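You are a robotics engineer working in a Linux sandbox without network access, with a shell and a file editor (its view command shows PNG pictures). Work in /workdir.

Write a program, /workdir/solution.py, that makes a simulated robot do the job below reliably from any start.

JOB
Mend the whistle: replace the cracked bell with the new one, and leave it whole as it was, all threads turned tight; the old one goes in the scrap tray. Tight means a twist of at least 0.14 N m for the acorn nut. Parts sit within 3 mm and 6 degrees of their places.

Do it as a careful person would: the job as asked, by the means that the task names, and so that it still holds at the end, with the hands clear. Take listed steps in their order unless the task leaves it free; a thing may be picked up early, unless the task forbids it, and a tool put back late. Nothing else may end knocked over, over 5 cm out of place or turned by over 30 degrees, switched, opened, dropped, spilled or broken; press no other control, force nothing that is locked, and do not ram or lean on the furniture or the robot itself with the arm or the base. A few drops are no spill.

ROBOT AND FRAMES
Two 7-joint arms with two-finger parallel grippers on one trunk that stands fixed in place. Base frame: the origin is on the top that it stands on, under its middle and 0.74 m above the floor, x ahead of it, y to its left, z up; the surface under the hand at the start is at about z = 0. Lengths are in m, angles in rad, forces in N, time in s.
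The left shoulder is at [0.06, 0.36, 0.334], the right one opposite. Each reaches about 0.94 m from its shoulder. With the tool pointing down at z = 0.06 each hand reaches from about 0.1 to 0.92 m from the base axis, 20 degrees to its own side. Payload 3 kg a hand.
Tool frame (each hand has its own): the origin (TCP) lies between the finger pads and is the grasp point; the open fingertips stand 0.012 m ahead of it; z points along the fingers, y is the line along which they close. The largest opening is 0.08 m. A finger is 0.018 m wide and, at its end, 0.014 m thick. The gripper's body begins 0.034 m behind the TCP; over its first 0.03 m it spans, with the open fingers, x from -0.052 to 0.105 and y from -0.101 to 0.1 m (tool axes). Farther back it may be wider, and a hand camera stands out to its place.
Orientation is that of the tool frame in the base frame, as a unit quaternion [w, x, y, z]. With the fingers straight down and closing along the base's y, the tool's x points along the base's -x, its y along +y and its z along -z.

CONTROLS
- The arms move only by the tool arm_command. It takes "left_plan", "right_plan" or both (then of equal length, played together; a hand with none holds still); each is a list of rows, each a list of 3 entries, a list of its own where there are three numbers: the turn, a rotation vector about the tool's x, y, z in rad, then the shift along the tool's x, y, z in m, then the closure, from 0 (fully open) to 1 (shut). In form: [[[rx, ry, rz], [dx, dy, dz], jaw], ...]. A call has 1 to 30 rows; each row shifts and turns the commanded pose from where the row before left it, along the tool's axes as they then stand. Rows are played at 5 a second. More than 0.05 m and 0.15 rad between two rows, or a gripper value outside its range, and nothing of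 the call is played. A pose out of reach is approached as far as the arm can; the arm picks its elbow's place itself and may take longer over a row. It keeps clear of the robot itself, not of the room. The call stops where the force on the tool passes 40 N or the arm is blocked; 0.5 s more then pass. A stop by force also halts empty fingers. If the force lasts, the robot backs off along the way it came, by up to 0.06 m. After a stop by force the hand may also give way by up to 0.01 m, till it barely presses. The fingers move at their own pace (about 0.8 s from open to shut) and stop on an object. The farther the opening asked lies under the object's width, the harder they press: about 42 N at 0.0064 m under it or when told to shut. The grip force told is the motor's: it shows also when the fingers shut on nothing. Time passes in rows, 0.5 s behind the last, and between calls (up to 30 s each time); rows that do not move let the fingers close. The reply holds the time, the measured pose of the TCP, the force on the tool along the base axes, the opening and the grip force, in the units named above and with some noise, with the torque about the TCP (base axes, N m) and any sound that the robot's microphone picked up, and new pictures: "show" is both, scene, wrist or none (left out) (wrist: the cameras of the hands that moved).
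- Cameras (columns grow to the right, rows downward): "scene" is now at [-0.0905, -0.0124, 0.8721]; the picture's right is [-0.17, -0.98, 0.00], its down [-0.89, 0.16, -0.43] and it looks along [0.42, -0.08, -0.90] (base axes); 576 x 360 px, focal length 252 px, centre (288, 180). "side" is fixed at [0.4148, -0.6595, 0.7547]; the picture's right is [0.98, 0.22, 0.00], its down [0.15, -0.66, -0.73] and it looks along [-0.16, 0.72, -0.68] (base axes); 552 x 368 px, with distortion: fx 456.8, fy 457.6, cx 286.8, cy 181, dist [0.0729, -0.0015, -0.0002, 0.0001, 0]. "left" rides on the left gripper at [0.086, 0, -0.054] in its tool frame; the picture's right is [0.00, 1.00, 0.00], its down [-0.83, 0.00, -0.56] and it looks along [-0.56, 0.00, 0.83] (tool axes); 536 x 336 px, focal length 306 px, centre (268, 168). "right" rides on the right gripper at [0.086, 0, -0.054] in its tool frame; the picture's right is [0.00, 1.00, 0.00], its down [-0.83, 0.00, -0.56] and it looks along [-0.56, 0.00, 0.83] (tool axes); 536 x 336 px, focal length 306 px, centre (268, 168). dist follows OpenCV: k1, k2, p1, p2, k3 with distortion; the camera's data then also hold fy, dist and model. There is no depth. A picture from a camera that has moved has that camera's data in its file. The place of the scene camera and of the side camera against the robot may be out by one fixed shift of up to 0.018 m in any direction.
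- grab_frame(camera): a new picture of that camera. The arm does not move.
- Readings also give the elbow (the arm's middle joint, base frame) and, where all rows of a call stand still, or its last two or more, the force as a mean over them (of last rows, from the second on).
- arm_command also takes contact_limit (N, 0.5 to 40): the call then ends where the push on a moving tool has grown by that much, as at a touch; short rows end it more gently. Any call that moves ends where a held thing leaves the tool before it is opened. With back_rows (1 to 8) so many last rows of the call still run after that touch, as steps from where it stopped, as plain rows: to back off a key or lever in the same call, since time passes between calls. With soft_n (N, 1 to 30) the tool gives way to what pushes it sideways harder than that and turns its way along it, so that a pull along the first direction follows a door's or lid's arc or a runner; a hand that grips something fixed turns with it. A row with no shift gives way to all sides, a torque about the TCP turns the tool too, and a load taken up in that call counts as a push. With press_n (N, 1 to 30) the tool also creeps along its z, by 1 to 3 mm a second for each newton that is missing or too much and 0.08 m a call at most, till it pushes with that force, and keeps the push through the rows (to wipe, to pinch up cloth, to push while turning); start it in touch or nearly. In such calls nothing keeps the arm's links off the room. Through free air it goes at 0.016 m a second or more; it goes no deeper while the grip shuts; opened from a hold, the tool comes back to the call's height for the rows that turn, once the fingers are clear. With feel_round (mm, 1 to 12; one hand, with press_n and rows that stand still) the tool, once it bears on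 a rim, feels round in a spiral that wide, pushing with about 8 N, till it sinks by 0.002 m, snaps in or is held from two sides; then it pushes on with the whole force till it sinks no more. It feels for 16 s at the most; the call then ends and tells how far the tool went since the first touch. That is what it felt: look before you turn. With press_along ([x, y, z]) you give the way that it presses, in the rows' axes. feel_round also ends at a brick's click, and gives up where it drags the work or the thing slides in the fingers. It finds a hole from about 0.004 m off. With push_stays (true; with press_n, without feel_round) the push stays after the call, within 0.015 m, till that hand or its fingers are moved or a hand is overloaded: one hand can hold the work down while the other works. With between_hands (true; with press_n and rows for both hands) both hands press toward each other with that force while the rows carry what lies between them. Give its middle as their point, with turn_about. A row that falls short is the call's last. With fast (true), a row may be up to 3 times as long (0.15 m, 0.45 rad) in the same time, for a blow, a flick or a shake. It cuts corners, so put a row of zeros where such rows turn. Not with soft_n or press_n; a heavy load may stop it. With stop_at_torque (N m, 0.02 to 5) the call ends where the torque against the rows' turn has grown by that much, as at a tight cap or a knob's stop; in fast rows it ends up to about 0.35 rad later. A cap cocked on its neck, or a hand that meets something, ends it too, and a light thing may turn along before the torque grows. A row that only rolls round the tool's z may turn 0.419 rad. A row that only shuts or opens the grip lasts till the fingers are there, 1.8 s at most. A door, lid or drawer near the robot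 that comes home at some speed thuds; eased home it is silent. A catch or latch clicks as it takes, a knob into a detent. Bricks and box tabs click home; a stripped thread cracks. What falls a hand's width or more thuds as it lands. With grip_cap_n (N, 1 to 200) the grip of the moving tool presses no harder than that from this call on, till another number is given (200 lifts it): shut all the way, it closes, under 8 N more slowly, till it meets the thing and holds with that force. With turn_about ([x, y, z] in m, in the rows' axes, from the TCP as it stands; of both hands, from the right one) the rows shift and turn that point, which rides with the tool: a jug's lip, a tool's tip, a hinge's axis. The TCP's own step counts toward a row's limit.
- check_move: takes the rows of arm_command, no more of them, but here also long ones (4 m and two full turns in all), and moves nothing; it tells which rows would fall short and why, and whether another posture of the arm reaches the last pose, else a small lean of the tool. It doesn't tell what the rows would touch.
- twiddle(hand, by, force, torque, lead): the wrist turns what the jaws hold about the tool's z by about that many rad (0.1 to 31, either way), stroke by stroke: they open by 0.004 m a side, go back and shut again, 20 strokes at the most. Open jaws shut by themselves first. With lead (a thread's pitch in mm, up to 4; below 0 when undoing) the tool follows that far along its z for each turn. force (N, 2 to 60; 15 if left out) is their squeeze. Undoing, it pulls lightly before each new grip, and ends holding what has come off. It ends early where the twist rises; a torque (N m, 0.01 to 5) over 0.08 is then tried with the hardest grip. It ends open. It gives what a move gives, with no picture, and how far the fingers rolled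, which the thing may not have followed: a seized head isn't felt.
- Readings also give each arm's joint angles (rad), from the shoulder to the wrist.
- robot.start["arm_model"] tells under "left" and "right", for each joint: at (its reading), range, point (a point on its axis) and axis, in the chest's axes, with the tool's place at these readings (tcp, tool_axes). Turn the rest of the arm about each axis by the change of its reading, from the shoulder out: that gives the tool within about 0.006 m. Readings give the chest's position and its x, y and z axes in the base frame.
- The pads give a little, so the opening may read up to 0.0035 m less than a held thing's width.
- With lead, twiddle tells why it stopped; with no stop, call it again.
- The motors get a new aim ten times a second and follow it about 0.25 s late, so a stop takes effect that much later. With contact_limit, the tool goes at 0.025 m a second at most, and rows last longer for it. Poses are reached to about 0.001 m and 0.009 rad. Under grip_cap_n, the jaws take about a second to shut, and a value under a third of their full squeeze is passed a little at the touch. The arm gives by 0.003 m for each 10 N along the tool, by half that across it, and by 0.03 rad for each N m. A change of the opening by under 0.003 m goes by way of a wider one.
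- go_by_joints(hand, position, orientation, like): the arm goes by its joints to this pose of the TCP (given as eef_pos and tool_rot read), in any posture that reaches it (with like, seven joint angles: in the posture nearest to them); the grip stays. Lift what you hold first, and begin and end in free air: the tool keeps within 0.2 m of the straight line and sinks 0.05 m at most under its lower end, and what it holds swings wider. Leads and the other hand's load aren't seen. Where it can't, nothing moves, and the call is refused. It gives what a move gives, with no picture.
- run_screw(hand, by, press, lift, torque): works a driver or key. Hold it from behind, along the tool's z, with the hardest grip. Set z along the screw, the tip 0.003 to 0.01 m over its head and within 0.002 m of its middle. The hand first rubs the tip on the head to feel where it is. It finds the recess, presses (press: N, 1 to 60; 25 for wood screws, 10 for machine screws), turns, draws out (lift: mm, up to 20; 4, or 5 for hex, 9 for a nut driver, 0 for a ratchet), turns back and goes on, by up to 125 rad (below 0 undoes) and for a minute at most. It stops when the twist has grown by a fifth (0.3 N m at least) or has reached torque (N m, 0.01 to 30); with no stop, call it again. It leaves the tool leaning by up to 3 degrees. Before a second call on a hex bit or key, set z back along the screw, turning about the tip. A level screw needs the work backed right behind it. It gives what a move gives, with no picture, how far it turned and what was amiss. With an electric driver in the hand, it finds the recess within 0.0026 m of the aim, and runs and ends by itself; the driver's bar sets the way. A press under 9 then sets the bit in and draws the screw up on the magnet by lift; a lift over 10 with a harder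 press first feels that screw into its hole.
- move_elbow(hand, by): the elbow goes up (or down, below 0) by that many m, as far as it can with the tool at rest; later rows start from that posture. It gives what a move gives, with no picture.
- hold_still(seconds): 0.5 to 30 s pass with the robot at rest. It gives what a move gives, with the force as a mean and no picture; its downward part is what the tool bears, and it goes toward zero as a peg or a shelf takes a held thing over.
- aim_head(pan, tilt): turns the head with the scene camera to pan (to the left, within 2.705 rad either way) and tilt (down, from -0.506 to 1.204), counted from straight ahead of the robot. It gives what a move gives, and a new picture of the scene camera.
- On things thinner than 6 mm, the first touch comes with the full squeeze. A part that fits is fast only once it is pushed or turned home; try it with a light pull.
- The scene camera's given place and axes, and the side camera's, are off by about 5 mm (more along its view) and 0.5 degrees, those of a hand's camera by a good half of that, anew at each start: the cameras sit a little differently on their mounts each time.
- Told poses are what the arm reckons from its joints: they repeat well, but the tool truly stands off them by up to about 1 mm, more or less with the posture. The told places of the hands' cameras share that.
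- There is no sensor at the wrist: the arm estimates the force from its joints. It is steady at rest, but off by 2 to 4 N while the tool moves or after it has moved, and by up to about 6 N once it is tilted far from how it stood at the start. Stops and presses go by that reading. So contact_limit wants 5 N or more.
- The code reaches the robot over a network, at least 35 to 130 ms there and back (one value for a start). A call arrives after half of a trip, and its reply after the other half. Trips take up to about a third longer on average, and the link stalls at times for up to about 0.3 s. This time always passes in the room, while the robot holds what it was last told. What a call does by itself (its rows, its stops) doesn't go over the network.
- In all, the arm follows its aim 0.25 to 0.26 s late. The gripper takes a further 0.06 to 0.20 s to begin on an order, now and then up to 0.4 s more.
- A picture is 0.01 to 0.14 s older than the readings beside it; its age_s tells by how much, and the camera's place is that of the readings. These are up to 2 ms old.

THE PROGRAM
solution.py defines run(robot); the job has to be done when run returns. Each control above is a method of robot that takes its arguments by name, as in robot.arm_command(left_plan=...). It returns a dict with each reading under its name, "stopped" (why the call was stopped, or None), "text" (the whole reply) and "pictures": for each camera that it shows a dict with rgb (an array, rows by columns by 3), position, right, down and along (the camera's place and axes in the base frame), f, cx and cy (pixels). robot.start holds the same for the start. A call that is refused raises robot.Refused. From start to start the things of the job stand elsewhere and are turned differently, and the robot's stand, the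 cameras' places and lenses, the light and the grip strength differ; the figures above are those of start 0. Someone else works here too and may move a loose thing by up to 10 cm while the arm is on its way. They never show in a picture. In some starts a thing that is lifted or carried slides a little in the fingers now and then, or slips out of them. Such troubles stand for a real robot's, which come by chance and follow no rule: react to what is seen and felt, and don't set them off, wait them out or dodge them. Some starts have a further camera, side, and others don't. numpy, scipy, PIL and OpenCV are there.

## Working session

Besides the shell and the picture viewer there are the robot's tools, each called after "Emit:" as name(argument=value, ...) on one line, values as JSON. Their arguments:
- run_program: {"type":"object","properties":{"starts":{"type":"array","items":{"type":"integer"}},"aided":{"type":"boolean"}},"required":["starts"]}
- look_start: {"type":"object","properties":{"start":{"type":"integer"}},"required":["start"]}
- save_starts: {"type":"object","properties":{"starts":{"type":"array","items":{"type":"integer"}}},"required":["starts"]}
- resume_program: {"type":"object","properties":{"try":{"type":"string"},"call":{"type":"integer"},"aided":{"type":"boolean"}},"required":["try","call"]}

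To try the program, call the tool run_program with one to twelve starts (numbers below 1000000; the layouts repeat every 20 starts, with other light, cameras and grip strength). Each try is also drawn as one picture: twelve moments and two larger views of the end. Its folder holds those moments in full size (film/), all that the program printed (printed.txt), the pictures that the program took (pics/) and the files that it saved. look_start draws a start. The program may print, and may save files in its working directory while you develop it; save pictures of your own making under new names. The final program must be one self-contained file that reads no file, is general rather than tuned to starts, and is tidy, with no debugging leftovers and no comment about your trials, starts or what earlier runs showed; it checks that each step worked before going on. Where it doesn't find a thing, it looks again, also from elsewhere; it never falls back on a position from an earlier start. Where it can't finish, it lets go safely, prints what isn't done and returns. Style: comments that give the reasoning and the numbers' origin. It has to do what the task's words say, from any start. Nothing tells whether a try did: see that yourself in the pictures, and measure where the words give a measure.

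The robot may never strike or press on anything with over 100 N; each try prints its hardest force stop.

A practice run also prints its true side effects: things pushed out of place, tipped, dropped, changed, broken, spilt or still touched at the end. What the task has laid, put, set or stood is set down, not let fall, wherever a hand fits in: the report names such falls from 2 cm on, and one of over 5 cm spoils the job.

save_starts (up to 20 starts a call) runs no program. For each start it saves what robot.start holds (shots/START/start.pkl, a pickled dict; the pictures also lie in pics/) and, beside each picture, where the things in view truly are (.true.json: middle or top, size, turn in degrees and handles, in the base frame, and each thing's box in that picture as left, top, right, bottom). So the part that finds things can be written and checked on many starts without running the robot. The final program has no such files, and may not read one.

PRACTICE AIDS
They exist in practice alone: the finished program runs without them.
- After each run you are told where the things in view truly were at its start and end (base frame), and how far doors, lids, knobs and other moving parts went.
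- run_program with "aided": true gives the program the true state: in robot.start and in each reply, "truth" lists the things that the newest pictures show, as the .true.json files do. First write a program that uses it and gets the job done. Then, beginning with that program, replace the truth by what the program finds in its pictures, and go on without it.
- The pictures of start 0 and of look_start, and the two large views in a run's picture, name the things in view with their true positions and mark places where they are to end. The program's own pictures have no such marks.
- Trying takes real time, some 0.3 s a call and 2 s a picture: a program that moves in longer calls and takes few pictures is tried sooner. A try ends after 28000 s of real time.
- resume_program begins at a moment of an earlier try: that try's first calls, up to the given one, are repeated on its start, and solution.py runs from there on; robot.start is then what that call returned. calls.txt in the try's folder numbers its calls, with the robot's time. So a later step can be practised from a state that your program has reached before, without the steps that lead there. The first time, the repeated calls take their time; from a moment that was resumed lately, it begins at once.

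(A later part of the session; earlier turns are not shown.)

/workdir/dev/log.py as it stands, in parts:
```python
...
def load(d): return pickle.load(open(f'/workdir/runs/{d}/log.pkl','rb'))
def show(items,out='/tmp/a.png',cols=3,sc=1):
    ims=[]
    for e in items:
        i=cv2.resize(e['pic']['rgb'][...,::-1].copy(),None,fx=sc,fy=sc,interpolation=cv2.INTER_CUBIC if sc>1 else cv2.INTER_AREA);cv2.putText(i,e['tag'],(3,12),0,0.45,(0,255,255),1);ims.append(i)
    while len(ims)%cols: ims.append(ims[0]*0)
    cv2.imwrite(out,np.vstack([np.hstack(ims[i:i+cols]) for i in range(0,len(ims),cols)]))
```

```bash
cd /workdir && ls && ls dev runs shots | head -100 && cat dev/aided.py
```

```text
crop.py
dev
lib0.py
lib1.py
mont.py
pics
runs
shots
solution.py
start0
tab.py
dev:
aided.py
base.py
log.py

runs:
002_start0
003_start0
004_start0
005_start0
006_start0
007_start0
008_start0
009_start0
010_start0
010_start1
011_start0
012_start0
013_start12
013_start2
013_start3
013_start9
014_start3
015_start2
015_start24
015_start25
015_start26
015_start27
015_start9

shots:
0
1
10
11
12
13
14
15
16
17
18
19
2
3
4
5
6
7
8
9
import pickle
import numpy as np
from scipy.spatial.transform import Rotation
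np.set_printoptions(precision=4,suppress=True,linewidth=200)
UP=np.array([0,0,1.]);DOWN=np.diag([-1.,1.,-1.])
def turn(v): return Rotation.from_rotvec(v).as_matrix()
def rotvec(R): return Rotation.from_matrix(R).as_rotvec()
def facing(yaw,lean=0.): return turn([0,0,yaw])@turn([0,lean,0])@DOWN
class Slipped(Exception): pass
LOG=[];LAST=[0]
class Hand:
    def __init__(s,robot,name):
        s.robot,s.name=robot,name;s.reply=robot.start;s.jaw=0.;s.rebase();s.holds=None
    @property
    def pos(s): return np.array(s.reply[s.name+'_eef_pos'])
    @property
    def rot(s): return Rotation.from_quat(np.roll(s.reply[s.name+'_tool_rot'],-1)).as_matrix()
    @property
    def width(s): return s.reply[s.name+'_grip_width']
    def rebase(s): s.aim,s.aim_rot=s.pos,s.rot
    def rows(s,p,R,step):
        d=p-s.aim;rv=rotvec(s.aim_rot.T@R)
        n=int(max(1,np.ceil(np.linalg.norm(d)/step),np.ceil(np.linalg.norm(rv)/0.14)))
        return [[(rv/n).tolist(),((s.aim_rot@turn(rv*i/n)).T@d/n).tolist(),s.jaw] for i in range(n)]
    def play(s,rows,**k):
        for i in range(0,len(rows),30):
            s.reply=s.robot.arm_command(**{s.name+'_plan':rows[i:i+30]},**k)
            if s.reply['stopped']: break
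        st=s.reply['stopped']
        if st: s.rebase();print('   stop',s.reply['t'],s.pos,st[:70],[l for l in s.reply['text'].split('\n') if 'sound' in l or 'hear' in l or 'thud' in l])
        if s.holds and (s.width<0.015 or 'left the tool' in (st or '')):
            LAST[0]=s.holds;s.holds=None;raise Slipped
        return st
    def go(s,p,R=None,step=0.04,**k):
        p=np.array(p,float);R=s.aim_rot if R is None else R
        rows=s.rows(p,R,step);s.aim,s.aim_rot=p,R
        return s.play(rows,**k)
    def settle(s,p,R=None):
        R=s.aim_rot if R is None else R
        s.go(p,R)
        for _ in range(2):
            if np.linalg.norm(s.pos-p)<0.0005 and np.linalg.norm(rotvec(s.rot.T@R))<0.006: break
            s.rebase();s.go(p,R)
    def grip(s,w):
        s.jaw=float(np.clip(1-w/0.08,0,1));s.play([[[0,0,0],[0,0,0],s.jaw]])
    def reaches(s,poses):
        p0,R0=s.aim,s.aim_rot;rows=[]
        for p,R in poses:
            rows.append([rotvec(R0.T@R).tolist(),(R0.T@(p-p0)).tolist(),s.jaw]);p0,R0=p,R
        return s.robot.check_move(**{s.name+'_plan':rows})['text'].startswith('every')
    def look(s,tag):
        s.play([[[0,0,0],[0,0,0],s.jaw]],show='wrist')
        LOG.append(dict(tag=tag,hand=s.name,pic=s.reply['pictures'][s.name],truth=s.reply['truth'],pos=s.pos,rot=s.rot,width=s.width))
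        T.update({t['name']:t for t in s.reply['truth'] if 'centre' in t})
    def twiddle(s,**k):
        j=s.reply[s.name+'_joint angles'][6];R=s.aim_rot
        s.reply=s.robot.twiddle(hand=s.name,**k);s.rebase()
        r=s.reply
        print('   tw',r['t'],s.pos,s.width,r[s.name+'_finger_force'],r['stopped'],r['text'].split('head pan')[-1].split('chest axes')[-1].split('\n')[1:],[(t['centre'],t['yaw'],t['tilt']) for t in r['truth'] if t['name'] in('acorn nut','whistle body') ])
        s.jaw=1. if r[s.name+'_finger_force']>5 else 1-s.width/0.08
        return (r[s.name+'_joint angles'][6]-j)*(1 if s.name=='right' else -1)
    def roll(s,a):
        n=int(abs(a)/0.35)+1;s.aim_rot=s.aim_rot@turn([0,0,a])
        s.play([[[0,0,a/n],[0,0,0],s.jaw]]*n)
T={}
H={'acorn nut':0.030,'lock collar':0.009,'new bell':0.054,'cracked bell':0.054}
RAD={'acorn nut':0.011,'lock collar':0.012,'new bell':0.021,'cracked bell':0.021}
GRIP={'acorn nut':0.0132,'lock collar':0.0128,'new bell':0.043,'cracked bell':0.043}
def foot(n): return np.array(T[n]['centre'])-UP*H[n]/2
def obstacles(skip):
    W=np.array(T['whistle body']['centre'])*[1,1,0]+[0,0.001,0]
    S=[[*(W+UP*z),0.022] for z in np.arange(0.03,0.17,0.015)]
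    S+=[[*(W+[0.036*np.cos(a),0.036*np.sin(a),0.009]),0.013] for a in np.arange(0,6.28,0.3)]
    S+=[[W[0]+0.10+0.73*z,W[1]+y,z,0] for z in np.arange(0,0.27,0.015) for y in np.arange(-0.35,0.35,0.015)]
    for n in H:
        if n!=skip: S+=[[*(foot(n)+UP*z),RAD[n]*1.15] for z in np.linspace(0,max(H[n]-RAD[n]*.5,0),4)]
    return np.array(S)
def clearance(p,R,w,S):
    q=(S[:,:3]-p)@R;m=1
    for lo,hi in(([-.011,-w/2-.022,-.034],[.011,w/2+.022,.012]),([-.052,-.101,-.11],[.052,.101,-.034]),([0,-.025,-.09],[.105,.025,-.034])):
        m=min(m,(np.linalg.norm(np.maximum(np.maximum(lo-q,q-hi),0),axis=1)-S[:,3]).min())
    return m
def run(robot):
    try: job(robot)
    except Slipped:
        r=robot.hold_still(seconds=3);r=robot.grab_frame(camera='scene')
        h=ACT[0];print('SLIPPED',h.reply['text'].split('chest axes')[-1],h.pos,[(t['name'],t['centre'],t['tilt']) for t in r['truth'] if t['name'] in H])
        h.grip(0.08);h.go([h.pos[0],h.pos[1],0.3]);h.go([0.33,0.05,0.42],facing(0,0.45));h.look('lost')
        n=LAST[0];c=np.array(T[n]['centre']);h.go([c[0],c[1],0.3],DOWN);h.go([c[0],c[1],0.2]);h.look('lostnear '+n);h.go([c[0],c[1],0.2],facing(1));h.look('lostnear '+n);print(T[n])
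    finally: pickle.dump(LOG,open('log.pkl','wb'))
ACT=[None]
def job(robot):
    T.update({t['name']:t for t in robot.start['truth'] if 'centre' in t})
    L,Rr=Hand(robot,'left'),Hand(robot,'right')
    def park(h):
        h.go([*h.aim[:2],0.40]);h.go([0.40,0.55 if h is L else -0.55,0.40],DOWN)
    park(L);h=ACT[0]=Rr
    h.go([*h.aim[:2],0.42]);h.go([0.33,0.03,0.42],facing(0,0.45));h.look('survey')
    W=np.array(T['cracked bell']['centre'])*[1,1,0]
    def calib(h):
        h.go(W+UP*0.30,DOWN);h.look('cal')
        for y in(-1.2,1.2,0): h.go(W+UP*0.205,facing(y));h.look('cal')
    calib(h)
    def plan(h,spots,n,w):
        S=obstacles(n);C=[]
        for k,(p,c0) in enumerate(spots):
            for y in np.radians(np.arange(-90,91,22.5)):
                c=min(clearance(p+UP*dz,facing(y),w,S) for dz in(0,))
                if c>0.004: C.append((c0+abs(y)*0.2+max(0,0.025-c)*60,k,y))
        for _,k,y in sorted(C)[:60]:
            p=spots[k][0]
            if h.reaches([(np.array([*p[:2],0.235]),facing(y)),(p,facing(y))]): return p,facing(y)
        return None,None
    def inhand(h,n,tag):
        h.look(tag+' '+n);o=foot(n)-h.pos;print('   inhand',tag,n,h.reply['t'],(h.rot.T@o*1e3).round(1),T[n]['tilt'],h.width);return o
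    def putdown(h,n,spots):
        p,R=plan(h,spots,n,2*RAD[n]+0.016);print('put',n,p,R is not None and rotvec(R@DOWN.T)[2])
        h.go([*p[:2],h.aim[2]],R,step=0.03);h.go(p+UP*0.02,step=0.03);inhand(h,n,'put')
        h.go(p+UP*0.008);h.go(p-UP*0.006,step=0.002,contact_limit=7)
        h.holds=None;h.grip(2*RAD[n]+0.016);h.go(h.aim+UP*0.07);h.look('placed '+n);h.go([*h.aim[:2],0.235])
    def parkspots(n):
        out=[]
        B=np.array(T['scrap tray']['centre'])*[1,1,0]+[0,0.15,0]
        for dx in np.arange(-0.195,0.076,0.015):
            for dy in np.arange(-0.09,0.3,0.015):
                out_=max(abs(dx)-0.1,abs(dy)-0.24)
                if abs(out_)<0.024 or (dy<-0.05 and abs(dx)<0.09): continue
                p=B+[dx,dy,(0.009 if out_<0 else 0)+GRIP[n]]
                d=min(np.linalg.norm((foot(m)-p)[:2])-RAD[m] for m in H if m!=n)
                if d>0.035 and np.linalg.norm((p-W)[:2])>0.085: out.append((p,max(0,0.06-d)*20+np.linalg.norm((p-W)[:2])*2+(out_>0)*1))
        out=sorted(out,key=lambda o:o[1])[:80]
        return out
    def pick(h,n):
        for k in range(4):
            f=foot(n);w=min(0.08,2*RAD[n]+0.03)
            p,R=plan(h,[(f+UP*GRIP[n],0)],n,w);print('pick',n,p,R is not None and rotvec(R@DOWN.T)[2])
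            h.go([*h.aim[:2],0.235]);h.grip(0.08);h.go([*p[:2],0.235],R);h.look('above '+n)
            if np.linalg.norm(foot(n)-f)>0.004: print('MOVED high',n,f,foot(n));continue
            h.go(f+UP*(H[n]+0.04));h.look('hover '+n)
            if np.linalg.norm(foot(n)-f)>0.004: print('MOVED hover',n,f,foot(n));continue
            h.grip(w);h.go(p,step=0.01,contact_limit=8);h.settle(p);h.look('around '+n)
            if np.linalg.norm(foot(n)-f)>0.004: print('MOVED low',n,f,foot(n));continue
            break
        h.grip(0);h.holds=n;h.go(p+UP*0.02);inhand(h,n,'lifted');h.go([*p[:2],0.17+GRIP[n]+0.01],step=0.03)
    def fit(h,n,seat):
        h.go(W+UP*h.aim[2],DOWN,step=0.03);o=inhand(h,n,'over')
        h.settle(W+UP*0.164-o,DOWN);o=inhand(h,n,'near')
        h.settle(W+UP*0.164-o,DOWN)
        h.go(W+UP*(seat-0.003)-o,step=0.004,contact_limit=7);inhand(h,n,'seated')
    def screw(a,step=0.3,lead=0.00125):
        n=int(np.ceil(abs(a)/step));dz=lead*a/2/np.pi
        h.aim=h.aim-UP*dz;h.aim_rot=h.aim_rot@turn([0,0,a]);return [[[0,0,a/n],[0,0,dz/n],h.jaw]]*n
    def jaw(w):
        h.jaw=float(np.clip(1-w/0.08,0,1));return [[[0,0,0],[0,0,0],h.jaw]]
    def st(tag):
        r=h.reply;t={x['name']:x for x in r['truth']}
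        print(tag,r['t'],((h.pos-W)*1e3).round(1),r['right_force'],r['right_finger_force'],'nut',t['acorn nut']['yaw'],t['acorn nut']['centre'][2],t['acorn nut']['tilt'],'body',t['whistle body']['yaw'],((t['whistle body']['centre']-W)*1e3).round(0)[:2],h.width)
    def pull():
        z=h.pos[2];h.go(h.aim+UP*0.003,step=0.0015);free=h.pos[2]-z>0.0015
        if not free: h.go(h.aim-UP*0.003)
        return free
    n='acorn nut';h.grip(0.036);h.go(W+UP*0.17,step=0.01);h.settle(W+UP*0.1655);h.look('around '+n)
    W=np.array(T['cracked bell']['centre'])*[1,1,0]
    S=3.0;tot=0;h.play(screw(1.5,0.4,0))
    for k in range(18):
        h.settle(W+UP*(0.1655+tot*0.00125/6.283),facing(-1.5))
        h.play(jaw(0)+(screw(-0.2,0.05)+screw(0.2-S) if k==0 else screw(-S)));tot+=S
        if k==0: st('undo')
        if k>=10 and pull(): break
        h.play(jaw(0.034)+screw(S,0.4,0))
    st('off %d'%k);h.holds=n
    h.go(W+UP*0.19,step=0.005,contact_limit=8);h.go(W+UP*0.195,DOWN);inhand(h,n,'lifted')
    putdown(h,n,parkspots(n))
    for n in('lock collar','cracked bell'):
        if n=='cracked bell':
            tr=np.array(T['scrap tray']['centre'])*[1,1,0]
            spots=[(tr+[dx,dy,0.013+GRIP[n]],abs(dx)*10+abs(dy)*10) for dx in(-0.015,0,0.015) for dy in(-0.015,0,0.015)]
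            if plan(h,spots,n,0.06)[0] is None:
                park(h);h=ACT[0]=L;h.go(W+UP*0.4);calib(h)
        h.grip(0.08);h.go(W+UP*0.235,DOWN);h.go(W+UP*0.19);h.look('hover '+n)
        W=np.array(T['cracked bell']['centre'])*[1,1,0]
        h.grip(2*RAD[n]+0.02);p=W+UP*((0.143 if n=='lock collar' else 0.089)+GRIP[n]);h.go(p+UP*0.003,step=0.02);h.settle(p);h.grip(0);h.holds=n
        h.go(W+UP*(0.17+GRIP[n]),step=0.005,contact_limit=10);inhand(h,n,'lifted')
        putdown(h,n,parkspots(n) if n=='lock collar' else spots)
    if h is L: park(h);h=ACT[0]=Rr;h.go(W+UP*0.4)
    for n,seat in(('new bell',0.089),('lock collar',0.143),('acorn nut',0.157)):
        h.grip(0.08);h.go(W+UP*0.235,DOWN);h.go(W+UP*0.19);h.look('stem');h.go(W+UP*0.235)
        pick(h,n);fit(h,n,seat);h.holds=None
        if n!='acorn nut': h.grip(2*RAD[n]+0.016);h.go(W+UP*0.19);h.look('fitted '+n);print(n,T[n])
    z0=h.pos[2];tot=0
    for k in range(18):
        if k: h.settle(W+UP*max(0.165,z0-tot*0.00125/6.283),facing(1.5));h.grip(0)
        if k<2: h.go(h.aim-UP*0.001)
        r=h.play(screw(S if k else 1.5),stop_at_torque=0.15);tot+=S if k else 1.5
        if r: break
        if k==1: print('free?',pull())
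        h.play(jaw(0.034)+screw(-S,0.4,0))
    st('seat %d'%k)
    for k in range(2):
        h.grip(0.034);h.settle(W+UP*0.1657,DOWN);h.grip(0);h.go(h.aim-UP*0.003)
        h.play(screw(0.4,0.025,0),stop_at_torque=0.25);st('final')
    h.grip(0.034);h.settle(W+UP*0.1657,DOWN);h.grip(0);h.go(h.aim-UP*0.002)
    h.play(screw(0.5,0.1,0),stop_at_torque=0.18);st('check %.2f'%rotvec(h.rot@DOWN.T)[2]);h.grip(0.036)
    h.go(W+UP*0.205);h.look('end');h.go(W+UP*0.3)
    print('END',[(t,T[t]['centre'],T[t]['tilt']) for t in H])
```

```bash
cd /workdir && cat dev/log.py; cat mont.py crop.py; nproc; free -g; python3 -c "import cv2, scipy, numpy; print(cv2.__version__, scipy.__version__, numpy.__version__)"; cat solution.py | head -80
```

```text
import pickle,sys,cv2,numpy as np
def load(d): return pickle.load(open(f'/workdir/runs/{d}/log.pkl','rb'))
def show(items,out='/tmp/a.png',cols=3,sc=1):
    ims=[]
    for e in items:
        i=cv2.resize(e['pic']['rgb'][...,::-1].copy(),None,fx=sc,fy=sc,interpolation=cv2.INTER_CUBIC if sc>1 else cv2.INTER_AREA);cv2.putText(i,e['tag'],(3,12),0,0.45,(0,255,255),1);ims.append(i)
    while len(ims)%cols: ims.append(ims[0]*0)
    cv2.imwrite(out,np.vstack([np.hstack(ims[i:i+cols]) for i in range(0,len(ims),cols)]))
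import sys,cv2,numpy as np
def mont(files,out,cols=3,scale=1):
    ims=[cv2.imread(f) for f in files]
    ims=[cv2.resize(i,None,fx=scale,fy=scale,interpolation=cv2.INTER_CUBIC if scale>1 else cv2.INTER_AREA) for i in ims]
    h=max(i.shape[0] for i in ims);w=max(i.shape[1] for i in ims)
    rows=(len(ims)+cols-1)//cols
    M=np.zeros((rows*h,cols*w,3),np.uint8)
    for k,i in enumerate(ims):
        i=i.copy();cv2.putText(i,files[k][-28:],(3,12),0,0.4,(0,255,255),1)
        M[k//cols*h:k//cols*h+i.shape[0],k%cols*w:k%cols*w+i.shape[1]]=i
    cv2.imwrite(out,M)
if __name__=='__main__':
    mont(sys.argv[4:],sys.argv[1],int(sys.argv[2]),float(sys.argv[3]))
import sys,cv2,numpy as np
# crop.py out scale cols x0 y0 x1 y1 files...
out,sc,cols=sys.argv[1],float(sys.argv[2]),int(sys.argv[3]);x0,y0,x1,y1=map(int,sys.argv[4:8])
ims=[cv2.resize(cv2.imread(f)[y0:y1,x0:x1],None,fx=sc,fy=sc,interpolation=cv2.INTER_CUBIC) for f in sys.argv[8:]]
for i,f in zip(ims,sys.argv[8:]): cv2.putText(i,f[-22:],(3,12),0,0.4,(0,255,255),1)
while len(ims)%cols: ims.append(ims[0]*0)
cv2.imwrite(out,np.vstack([np.hstack(ims[i:i+cols]) for i in range(0,len(ims),cols)]))
2
               total        used        free      shared  buff/cache   available
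Mem:               3           0           3           0           0           3
Swap:              0           0           0
4.12.0 1.16.1 2.3.5
import pickle
import numpy as np
from scipy.spatial.transform import Rotation
np.set_printoptions(precision=4,suppress=True,linewidth=200)
UP=np.array([0,0,1.]);DOWN=np.diag([-1.,1.,-1.])
def turn(v): return Rotation.from_rotvec(v).as_matrix()
def rotvec(R): return Rotation.from_matrix(R).as_rotvec()
def facing(yaw,lean=0.): return turn([0,0,yaw])@turn([0,lean,0])@DOWN
class Slipped(Exception): pass
LOG=[]
class Hand:
    def __init__(s,robot,name):
        s.robot,s.name=robot,name;s.reply=robot.start;s.jaw=0.;s.rebase();s.holds=None
    @property
    def pos(s): return np.array(s.reply[s.name+'_eef_pos'])
    @property
    def rot(s): return Rotation.from_quat(np.roll(s.reply[s.name+'_tool_rot'],-1)).as_matrix()
    @property
    def width(s): return s.reply[s.name+'_grip_width']
    def rebase(s): s.aim,s.aim_rot=s.pos,s.rot
    def rows(s,p,R,step):
        d=p-s.aim;rv=rotvec(s.aim_rot.T@R)
        n=int(max(1,np.ceil(np.linalg.norm(d)/step),np.ceil(np.linalg.norm(rv)/0.14)))
        return [[(rv/n).tolist(),((s.aim_rot@turn(rv*i/n)).T@d/n).tolist(),s.jaw] for i in range(n)]
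    def play(s,rows,**k):
        for i in range(0,len(rows),30):
            s.reply=s.robot.arm_command(**{s.name+'_plan':rows[i:i+30]},**k)
            if s.reply['stopped']: break
        st=s.reply['stopped']
        if st: s.rebase();print('   stop',s.reply['t'],s.pos,st[:70],[l for l in s.reply['text'].split('\n') if 'sound' in l or 'hear' in l or 'thud' in l])
        if s.holds and (s.width<0.015 or 'left the tool' in (st or '')):
            s.holds=None;raise Slipped
        return st
    def go(s,p,R=None,step=0.04,**k):
        p=np.array(p,float);R=s.aim_rot if R is None else R
        rows=s.rows(p,R,step);s.aim,s.aim_rot=p,R
        return s.play(rows,**k)
    def settle(s,p,R=None):
        R=s.aim_rot if R is None else R
        s.go(p,R)
        for _ in range(2):
            if np.linalg.norm(s.pos-p)<0.0005 and np.linalg.norm(rotvec(s.rot.T@R))<0.006: break
            s.rebase();s.go(p,R)
    def grip(s,w):
        s.jaw=float(np.clip(1-w/0.08,0,1));s.play([[[0,0,0],[0,0,0],s.jaw]])
    def reaches(s,poses):
        p0,R0=s.aim,s.aim_rot;rows=[]
        for p,R in poses:
            rows.append([rotvec(R0.T@R).tolist(),(R0.T@(p-p0)).tolist(),s.jaw]);p0,R0=p,R
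        return s.robot.check_move(**{s.name+'_plan':rows})['text'].startswith('every')
    def look(s,tag):
        s.play([[[0,0,0],[0,0,0],s.jaw]],show='wrist')
        LOG.append(dict(tag=tag,hand=s.name,pic=s.reply['pictures'][s.name],truth=s.reply['truth'],pos=s.pos,rot=s.rot,width=s.width))
        T.update({t['name']:t for t in s.reply['truth'] if 'centre' in t})
    def twiddle(s,**k):
        j=s.reply[s.name+'_joint angles'][6];R=s.aim_rot
        s.reply=s.robot.twiddle(hand=s.name,**k);s.rebase()
        r=s.reply
        print('   tw',r['t'],s.pos,s.width,r[s.name+'_finger_force'],r['stopped'],r['text'].split('head pan')[-1].split('chest axes')[-1].split('\n')[1:],[(t['centre'],t['yaw'],t['tilt']) for t in r['truth'] if t['name'] in('acorn nut','whistle body') ])
        s.jaw=1. if r[s.name+'_finger_force']>5 else 1-s.width/0.08
        return (r[s.name+'_joint angles'][6]-j)*(1 if s.name=='right' else -1)
    def roll(s,a):
        n=int(abs(a)/0.35)+1;s.aim_rot=s.aim_rot@turn([0,0,a])
        s.play([[[0,0,a/n],[0,0,0],s.jaw]]*n)
T={}
T={}
def run(robot):
    L,h=Hand(robot,'left'),Hand(robot,'right')
    L.go([*L.aim[:2],0.4]);L.go([0.40,0.55,0.40],DOWN)
    h.go([*h.aim[:2],0.42]);h.go([0.33,0.03,0.42],facing(0,0.45));h.look('survey')
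    W=np.array(T['cracked bell']['centre'])*[1,1,0]
    h.go(W+UP*0.30,DOWN);h.look('cal')
    for y in(-1.2,1.2,0): h.go(W+UP*0.205,facing(y));h.look('cal')
    h.grip(0.036);h.go(W+UP*0.17);h.settle(W+UP*0.1655);h.look('around acorn nut')
    def screw(a,step=0.3):
        n=int(np.ceil(abs(a)/step));h.aim_rot=h.aim_rot@turn([0,0,a]);return [[[0,0,a/n],[0,0,0],h.jaw]]*n
    out=[]
    def st(tag,r=None):
        t={x['name']:x for x in h.reply['truth']}
        out.append('%s%s %d/%d'%(tag,'*' if r else '',t['acorn nut']['yaw']-t['whistle body']['yaw'],t['whistle body']['yaw']+90))
```

```bash
cd /workdir && python3 -c "
import sys;sys.path.insert(0,'dev')
from log import *
L=load('013_start2')
print(len(L),[e['tag'] for e in L])
print(L[0]['pic'].keys())
for t in L[0]['truth']: print(t)
show(L[:16],'/tmp/a.png',4,0.75)
show(L[16:],'/tmp/b.png',5,0.6)
"
```

```text
44 ['survey', 'cal', 'cal', 'cal', 'cal', 'around acorn nut', 'lifted acorn nut', 'put acorn nut', 'placed acorn nut', 'hover lock collar', 'lifted lock collar', 'put lock collar', 'placed lock collar', 'hover cracked bell', 'lifted cracked bell', 'put cracked bell', 'placed cracked bell', 'stem', 'above new bell', 'hover new bell', 'around new bell', 'lifted new bell', 'over new bell', 'near new bell', 'seated new bell', 'fitted new bell', 'stem', 'above lock collar', 'hover lock collar', 'around lock collar', 'lifted lock collar', 'over lock collar', 'near lock collar', 'seated lock collar', 'fitted lock collar', 'stem', 'above acorn nut', 'hover acorn nut', 'around acorn nut', 'lifted acorn nut', 'over acorn nut', 'near acorn nut', 'seated acorn nut', 'end']
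dict_keys(['position', 'right', 'down', 'along', 'f', 'cx', 'cy', 'age_s', 'rgb'])
{'name': 'new bell', 'centre': [0.376, 0.206, 0.036], 'size': [0.042, 0.042, 0.054], 'yaw': -106.0, 'tilt': 0, 'foot_top_z': [0.009, 0.063]}
{'name': 'lock collar', 'centre': [0.31, 0.07, 0.147], 'size': [0.024, 0.024, 0.009], 'yaw': -90.0, 'tilt': 0, 'foot_top_z': [0.143, 0.152]}
{'name': 'acorn nut', 'centre': [0.31, 0.07, 0.167], 'size': [0.022, 0.022, 0.03], 'yaw': -90.0, 'tilt': 0, 'foot_top_z': [0.152, 0.182]}
{'name': 'cracked bell', 'centre': [0.31, 0.07, 0.116], 'size': [0.042, 0.042, 0.054], 'yaw': -90.0, 'tilt': 0, 'foot_top_z': [0.089, 0.143]}
{'name': 'scrap tray', 'top': [0.3, -0.08, 0.013], 'size': [0.094, 0.114], 'yaw': 90.0}
{'name': 'whistle body', 'centre': [0.31, 0.069, 0.085], 'size': [0.098, 0.096, 0.151], 'yaw': -90.0, 'tilt': 0, 'foot_top_z': [0.009, 0.16]}
{'name': 'leaflet', 'centre': [0.547, 0.078, 0.133], 'size': [0.42, 0.193, 0.265], 'yaw': -82.0, 'tilt': 0, 'foot_top_z': [0.0, 0.265]}
{'name': 'whistle board', 'centre': [0.3, 0.07, 0.005], 'size': [0.48, 0.2, 0.009], 'yaw': -90.0, 'tilt': 0, 'foot_top_z': [0.0, 0.009]}
{'name': 'scrap tray', 'centre': [0.3, -0.08, 0.023], 'size': [0.11, 0.13, 0.028], 'yaw': -90.0, 'tilt': 0, 'foot_top_z': [0.009, 0.037]}
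```

View /tmp/a.png

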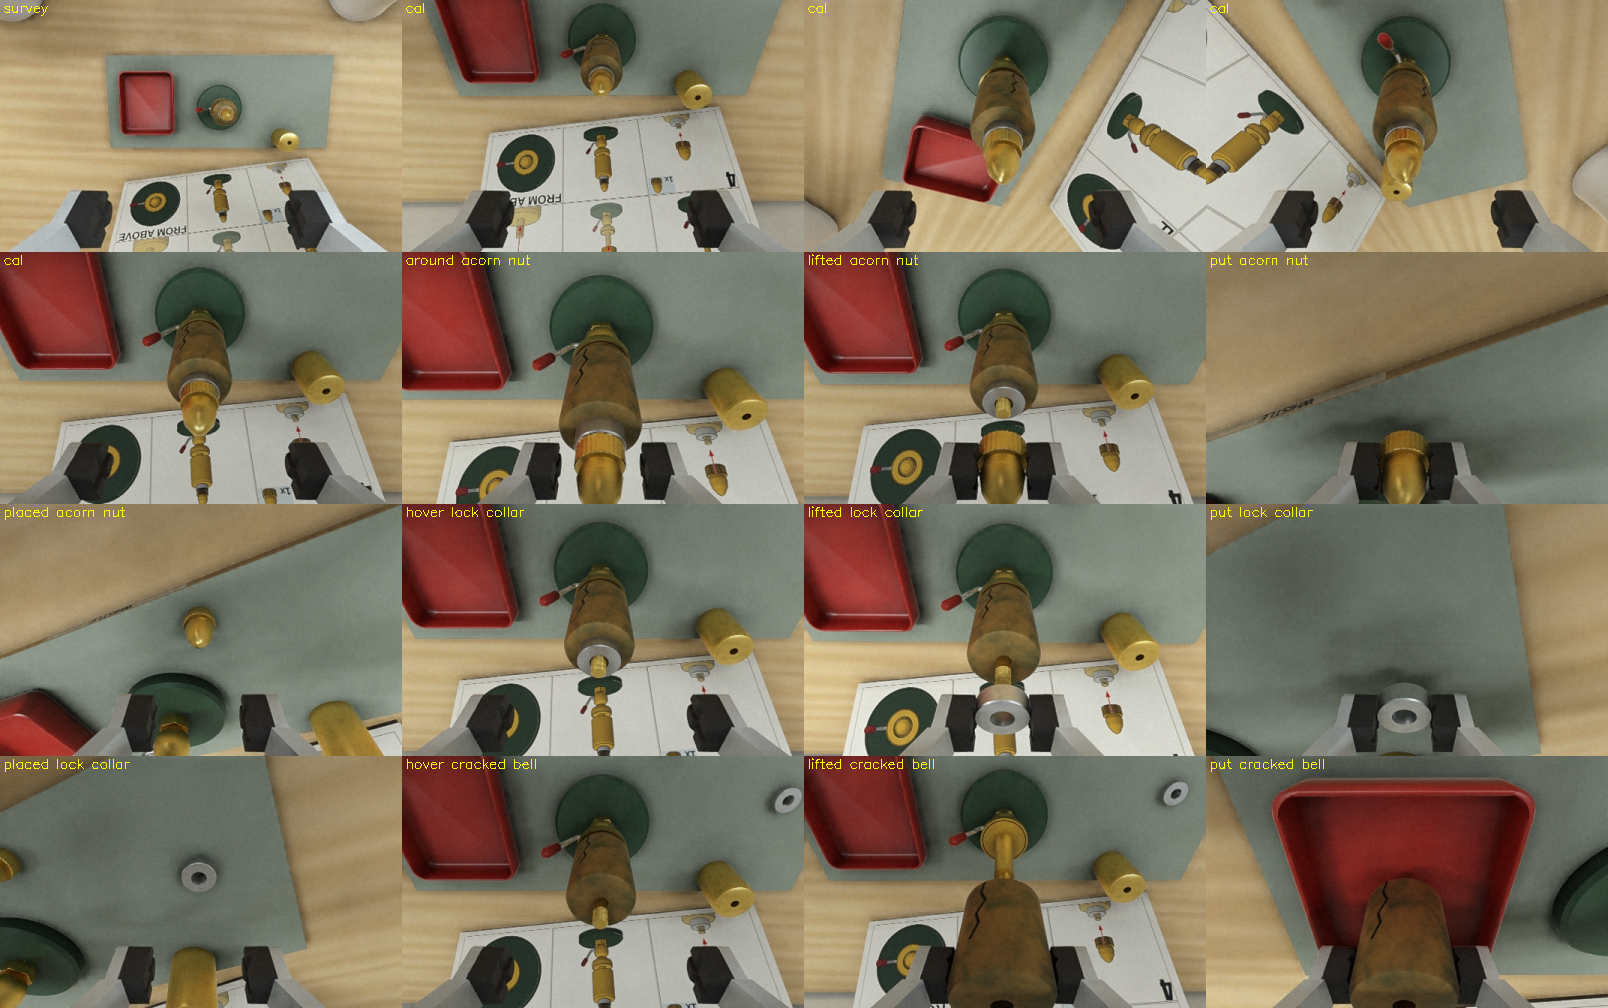

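View /tmp/b.png

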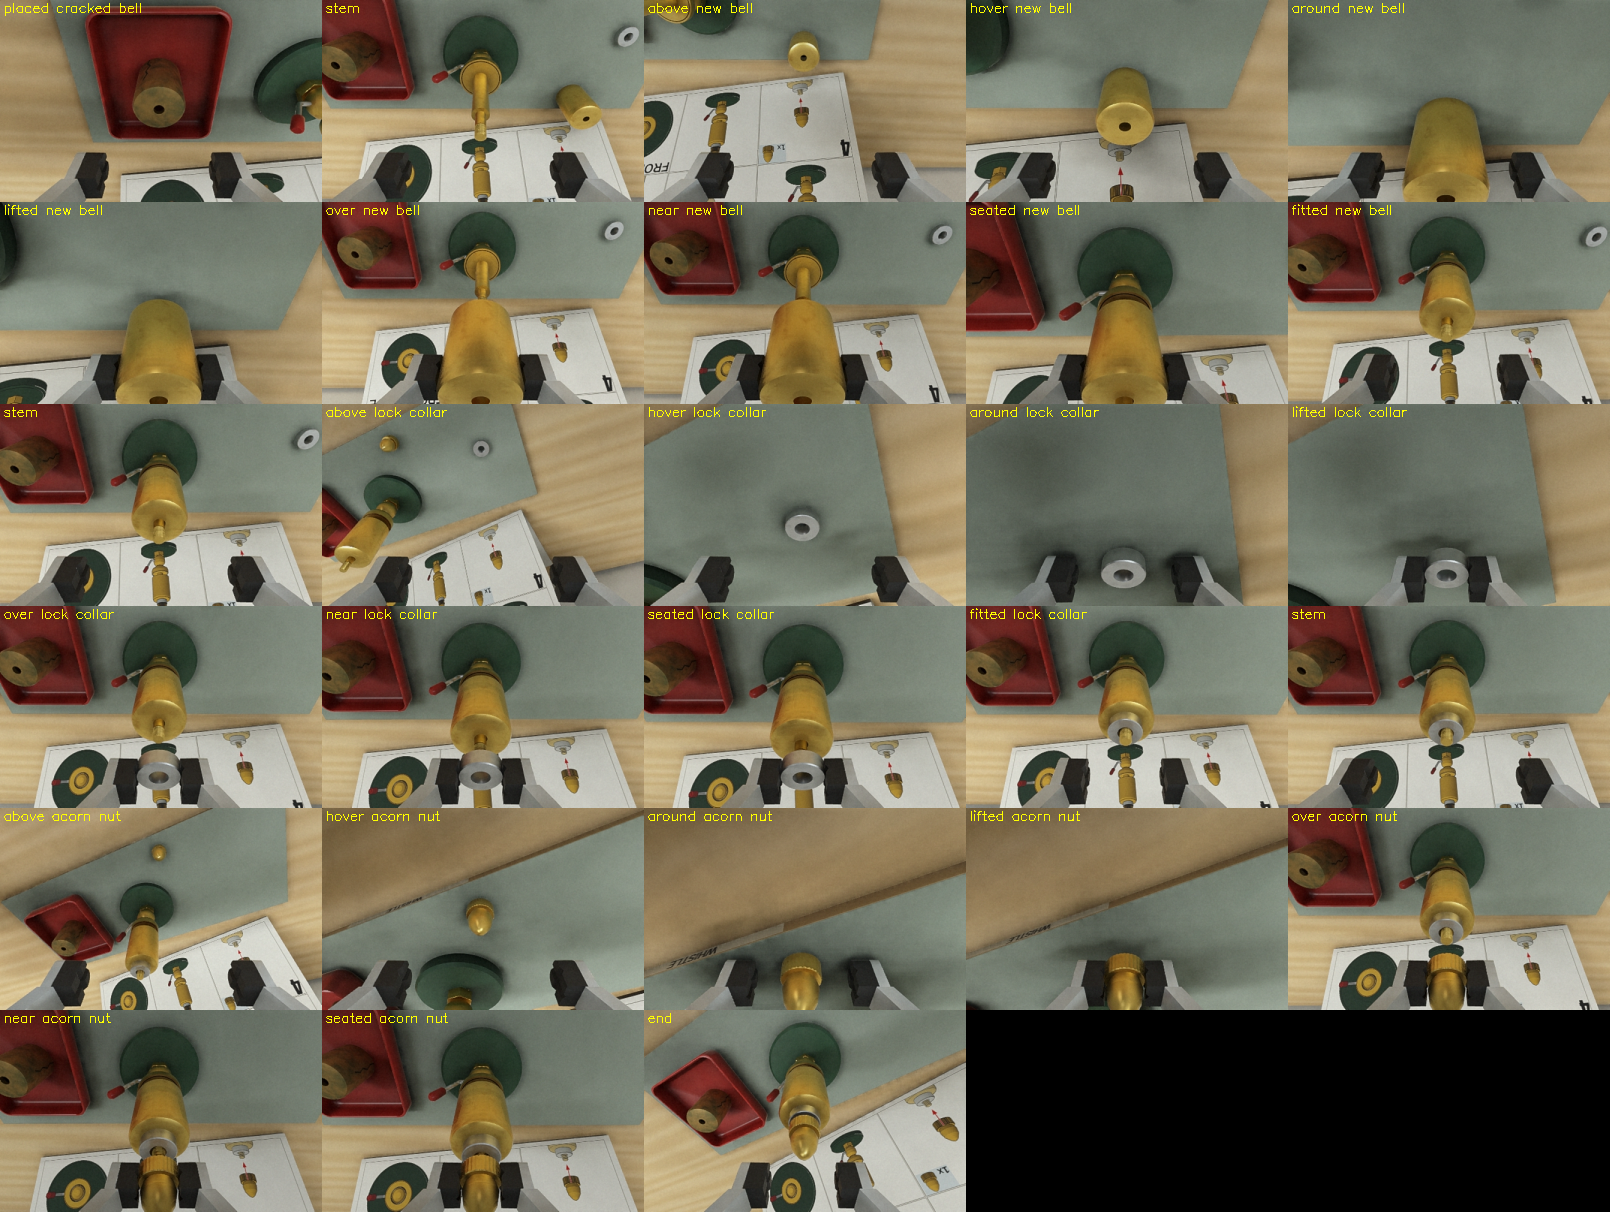

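```bash
mkdir -p /workdir/src && cd /workdir && cat > src/v0.py <<'EOF'
import cv2
import numpy as np
from scipy.ndimage import map_coordinates
from scipy.spatial.transform import Rotation
UP = np.array([0.0, 0.0, 1.0])
def turn(v): return Rotation.from_rotvec(v).as_matrix()
def rotvec(R): return Rotation.from_matrix(R).as_rotvec()
def unit(v): return v / np.linalg.norm(v, axis=-1, keepdims=True)

class Turned:
    CELL = 0.0002
    def __init__(self, profile):
        self.corners = np.array([c[:2] for c in profile], float) / 1000
        self.marks = [c[2] if len(c) > 2 else '' for c in profile]
        self.radius, self.height = self.corners.max(0)
        cells = np.round(self.corners / self.CELL).astype(np.int32) + [0, 2]
        section = np.zeros(cells.max(0)[::-1] + 3, np.uint8)
        cv2.fillPoly(section, [cells], 1)
        self.section = cv2.erode(section, np.ones((3, 3), np.uint8)) > 0

    def outline(self, eye, gap):
        r, z = self.corners.T
        side = np.diff(self.corners, axis=0)
        out, up = side[:, 1], -side[:, 0]
        distance, bearing = np.hypot(*eye[:2]), np.arctan2(eye[1], eye[0])
        level = out * r[:-1] + up * (z[:-1] - eye[2])
        points, tangents = [np.zeros((0,3))], [np.zeros((0,3))]
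        for k in range(1, len(r) - 1):
            if self.marks[k] == 'blank':
                continue
            a = np.linspace(0, 2 * np.pi, max(16, int(2 * np.pi * r[k] / gap)), endpoint=False)
            below, above = (out[j] * distance * np.cos(a - bearing) > level[j] for j in (k - 1, k))
            a = a[(below | above) if self.marks[k] == 'edge' else (below ^ above)]
            points.append(np.c_[r[k] * np.cos(a), r[k] * np.sin(a), np.full(len(a), z[k])])
            tangents.append(np.c_[-np.sin(a), np.cos(a), 0 * a])
            if abs(level[k]) < abs(out[k] * distance) and self.marks[k + 1] != 'blank':
                n = max(1, int(np.linalg.norm(side[k]) / gap))
                rs, zs = (self.corners[k] + np.outer((np.arange(n) + 0.5) / n, side[k])).T
                for sign in (-1, 1):
                    a = bearing + sign * np.arccos(level[k] / (out[k] * distance))
                    points.append(np.c_[rs * np.cos(a), rs * np.sin(a), zs])
                    tangents.append(np.tile(unit(side[k][[0, 0, 1]] * [np.cos(a), np.sin(a), 1]), (n, 1)))
        return np.vstack(points), np.vstack(tangents)

    def hides(self, points, eye):
        way = unit(eye - points)
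        middle = UP * self.height / 2
        size = np.hypot(self.radius, self.height / 2)
        nearest = np.sum((middle - points) * way, 1)
        start = np.maximum(nearest - size, 0.0003)
        steps = start[:, None] + np.maximum(nearest + size - start, 0)[:, None] * np.linspace(0, 1, 48) ** 1.5
        q = points[:, None] + steps[..., None] * way[:, None]
        rows = np.clip(np.round(q[..., 2] / self.CELL) + 2, 0, self.section.shape[0] - 1).astype(int)
        columns = np.minimum(np.round(np.hypot(q[..., 0], q[..., 1]) / self.CELL), self.section.shape[1] - 1).astype(int)
        return self.section[rows, columns].any(1)

class View:
    def __init__(self, picture, mount=None):
        self.rgb = np.asarray(picture['rgb'])
        self.told_eye = np.array(picture['position'], float)
        self.told_axes = Rotation.from_matrix(np.array([picture[k] for k in ('right', 'down', 'along')]).T).as_matrix()
        self.focal = np.array([picture['f'], picture.get('fy') or picture['f']])
        self.centre = np.array([picture['cx'], picture['cy']]) - 0.5
        self.remount(np.zeros(6) if mount is None else mount)
        lab = cv2.cvtColor(self.rgb.astype(np.float32) / 255, cv2.COLOR_RGB2Lab) * np.float32([1, 1.5, 1.5])
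        self.lab = cv2.GaussianBlur(lab, (0, 0), 0.7)
    def remount(self, mount):
        self.mount = mount
        self.eye = self.told_eye + self.told_axes @ mount[:3]
        self.axes = self.told_axes @ turn(mount[3:])
    def project(self, points):
        q = (points - self.eye) @ self.axes
        return q[..., :2] / np.maximum(q[..., 2:], 1e-3) * self.focal + self.centre
EOF
cat > dev/prof.py <<'EOF'
import sys;sys.path[:0]=['/workdir/dev','/workdir/src']
from v0 import *
from log import load
import json,glob
print(sorted(glob.glob('/workdir/runs/005_start0/pics/*.png')))
EOF
python3 dev/prof.py; python3 - <<'EOF'
import sys;sys.path[:0]=['/workdir/dev','/workdir/src']
from log import *
L=load('013_start2')
ims=[]
for i in (4,9,13,17,25):
    ims.append(cv2.resize(L[i]['pic']['rgb'][10:270,195:340,::-1].copy(),None,fx=2.4,fy=2.4,interpolation=cv2.INTER_CUBIC))
cv2.imwrite('/tmp/a.png',np.hstack(ims))
EOF
```

```text
['/workdir/runs/005_start0/pics/041_left.png', '/workdir/runs/005_start0/pics/042_left.png', '/workdir/runs/005_start0/pics/044_right.png', '/workdir/runs/005_start0/pics/047_left.png', '/workdir/runs/005_start0/pics/049_left.png', '/workdir/runs/005_start0/pics/051_left.png', '/workdir/runs/005_start0/pics/053_left.png', '/workdir/runs/005_start0/pics/055_left.png', '/workdir/runs/005_start0/pics/056_left.png', '/workdir/runs/005_start0/pics/057_left.png', '/workdir/runs/005_start0/pics/058_left.png', '/workdir/runs/005_start0/pics/059_left.png', '/workdir/runs/005_start0/pics/060_left.png', '/workdir/runs/005_start0/pics/061_left.png']
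```

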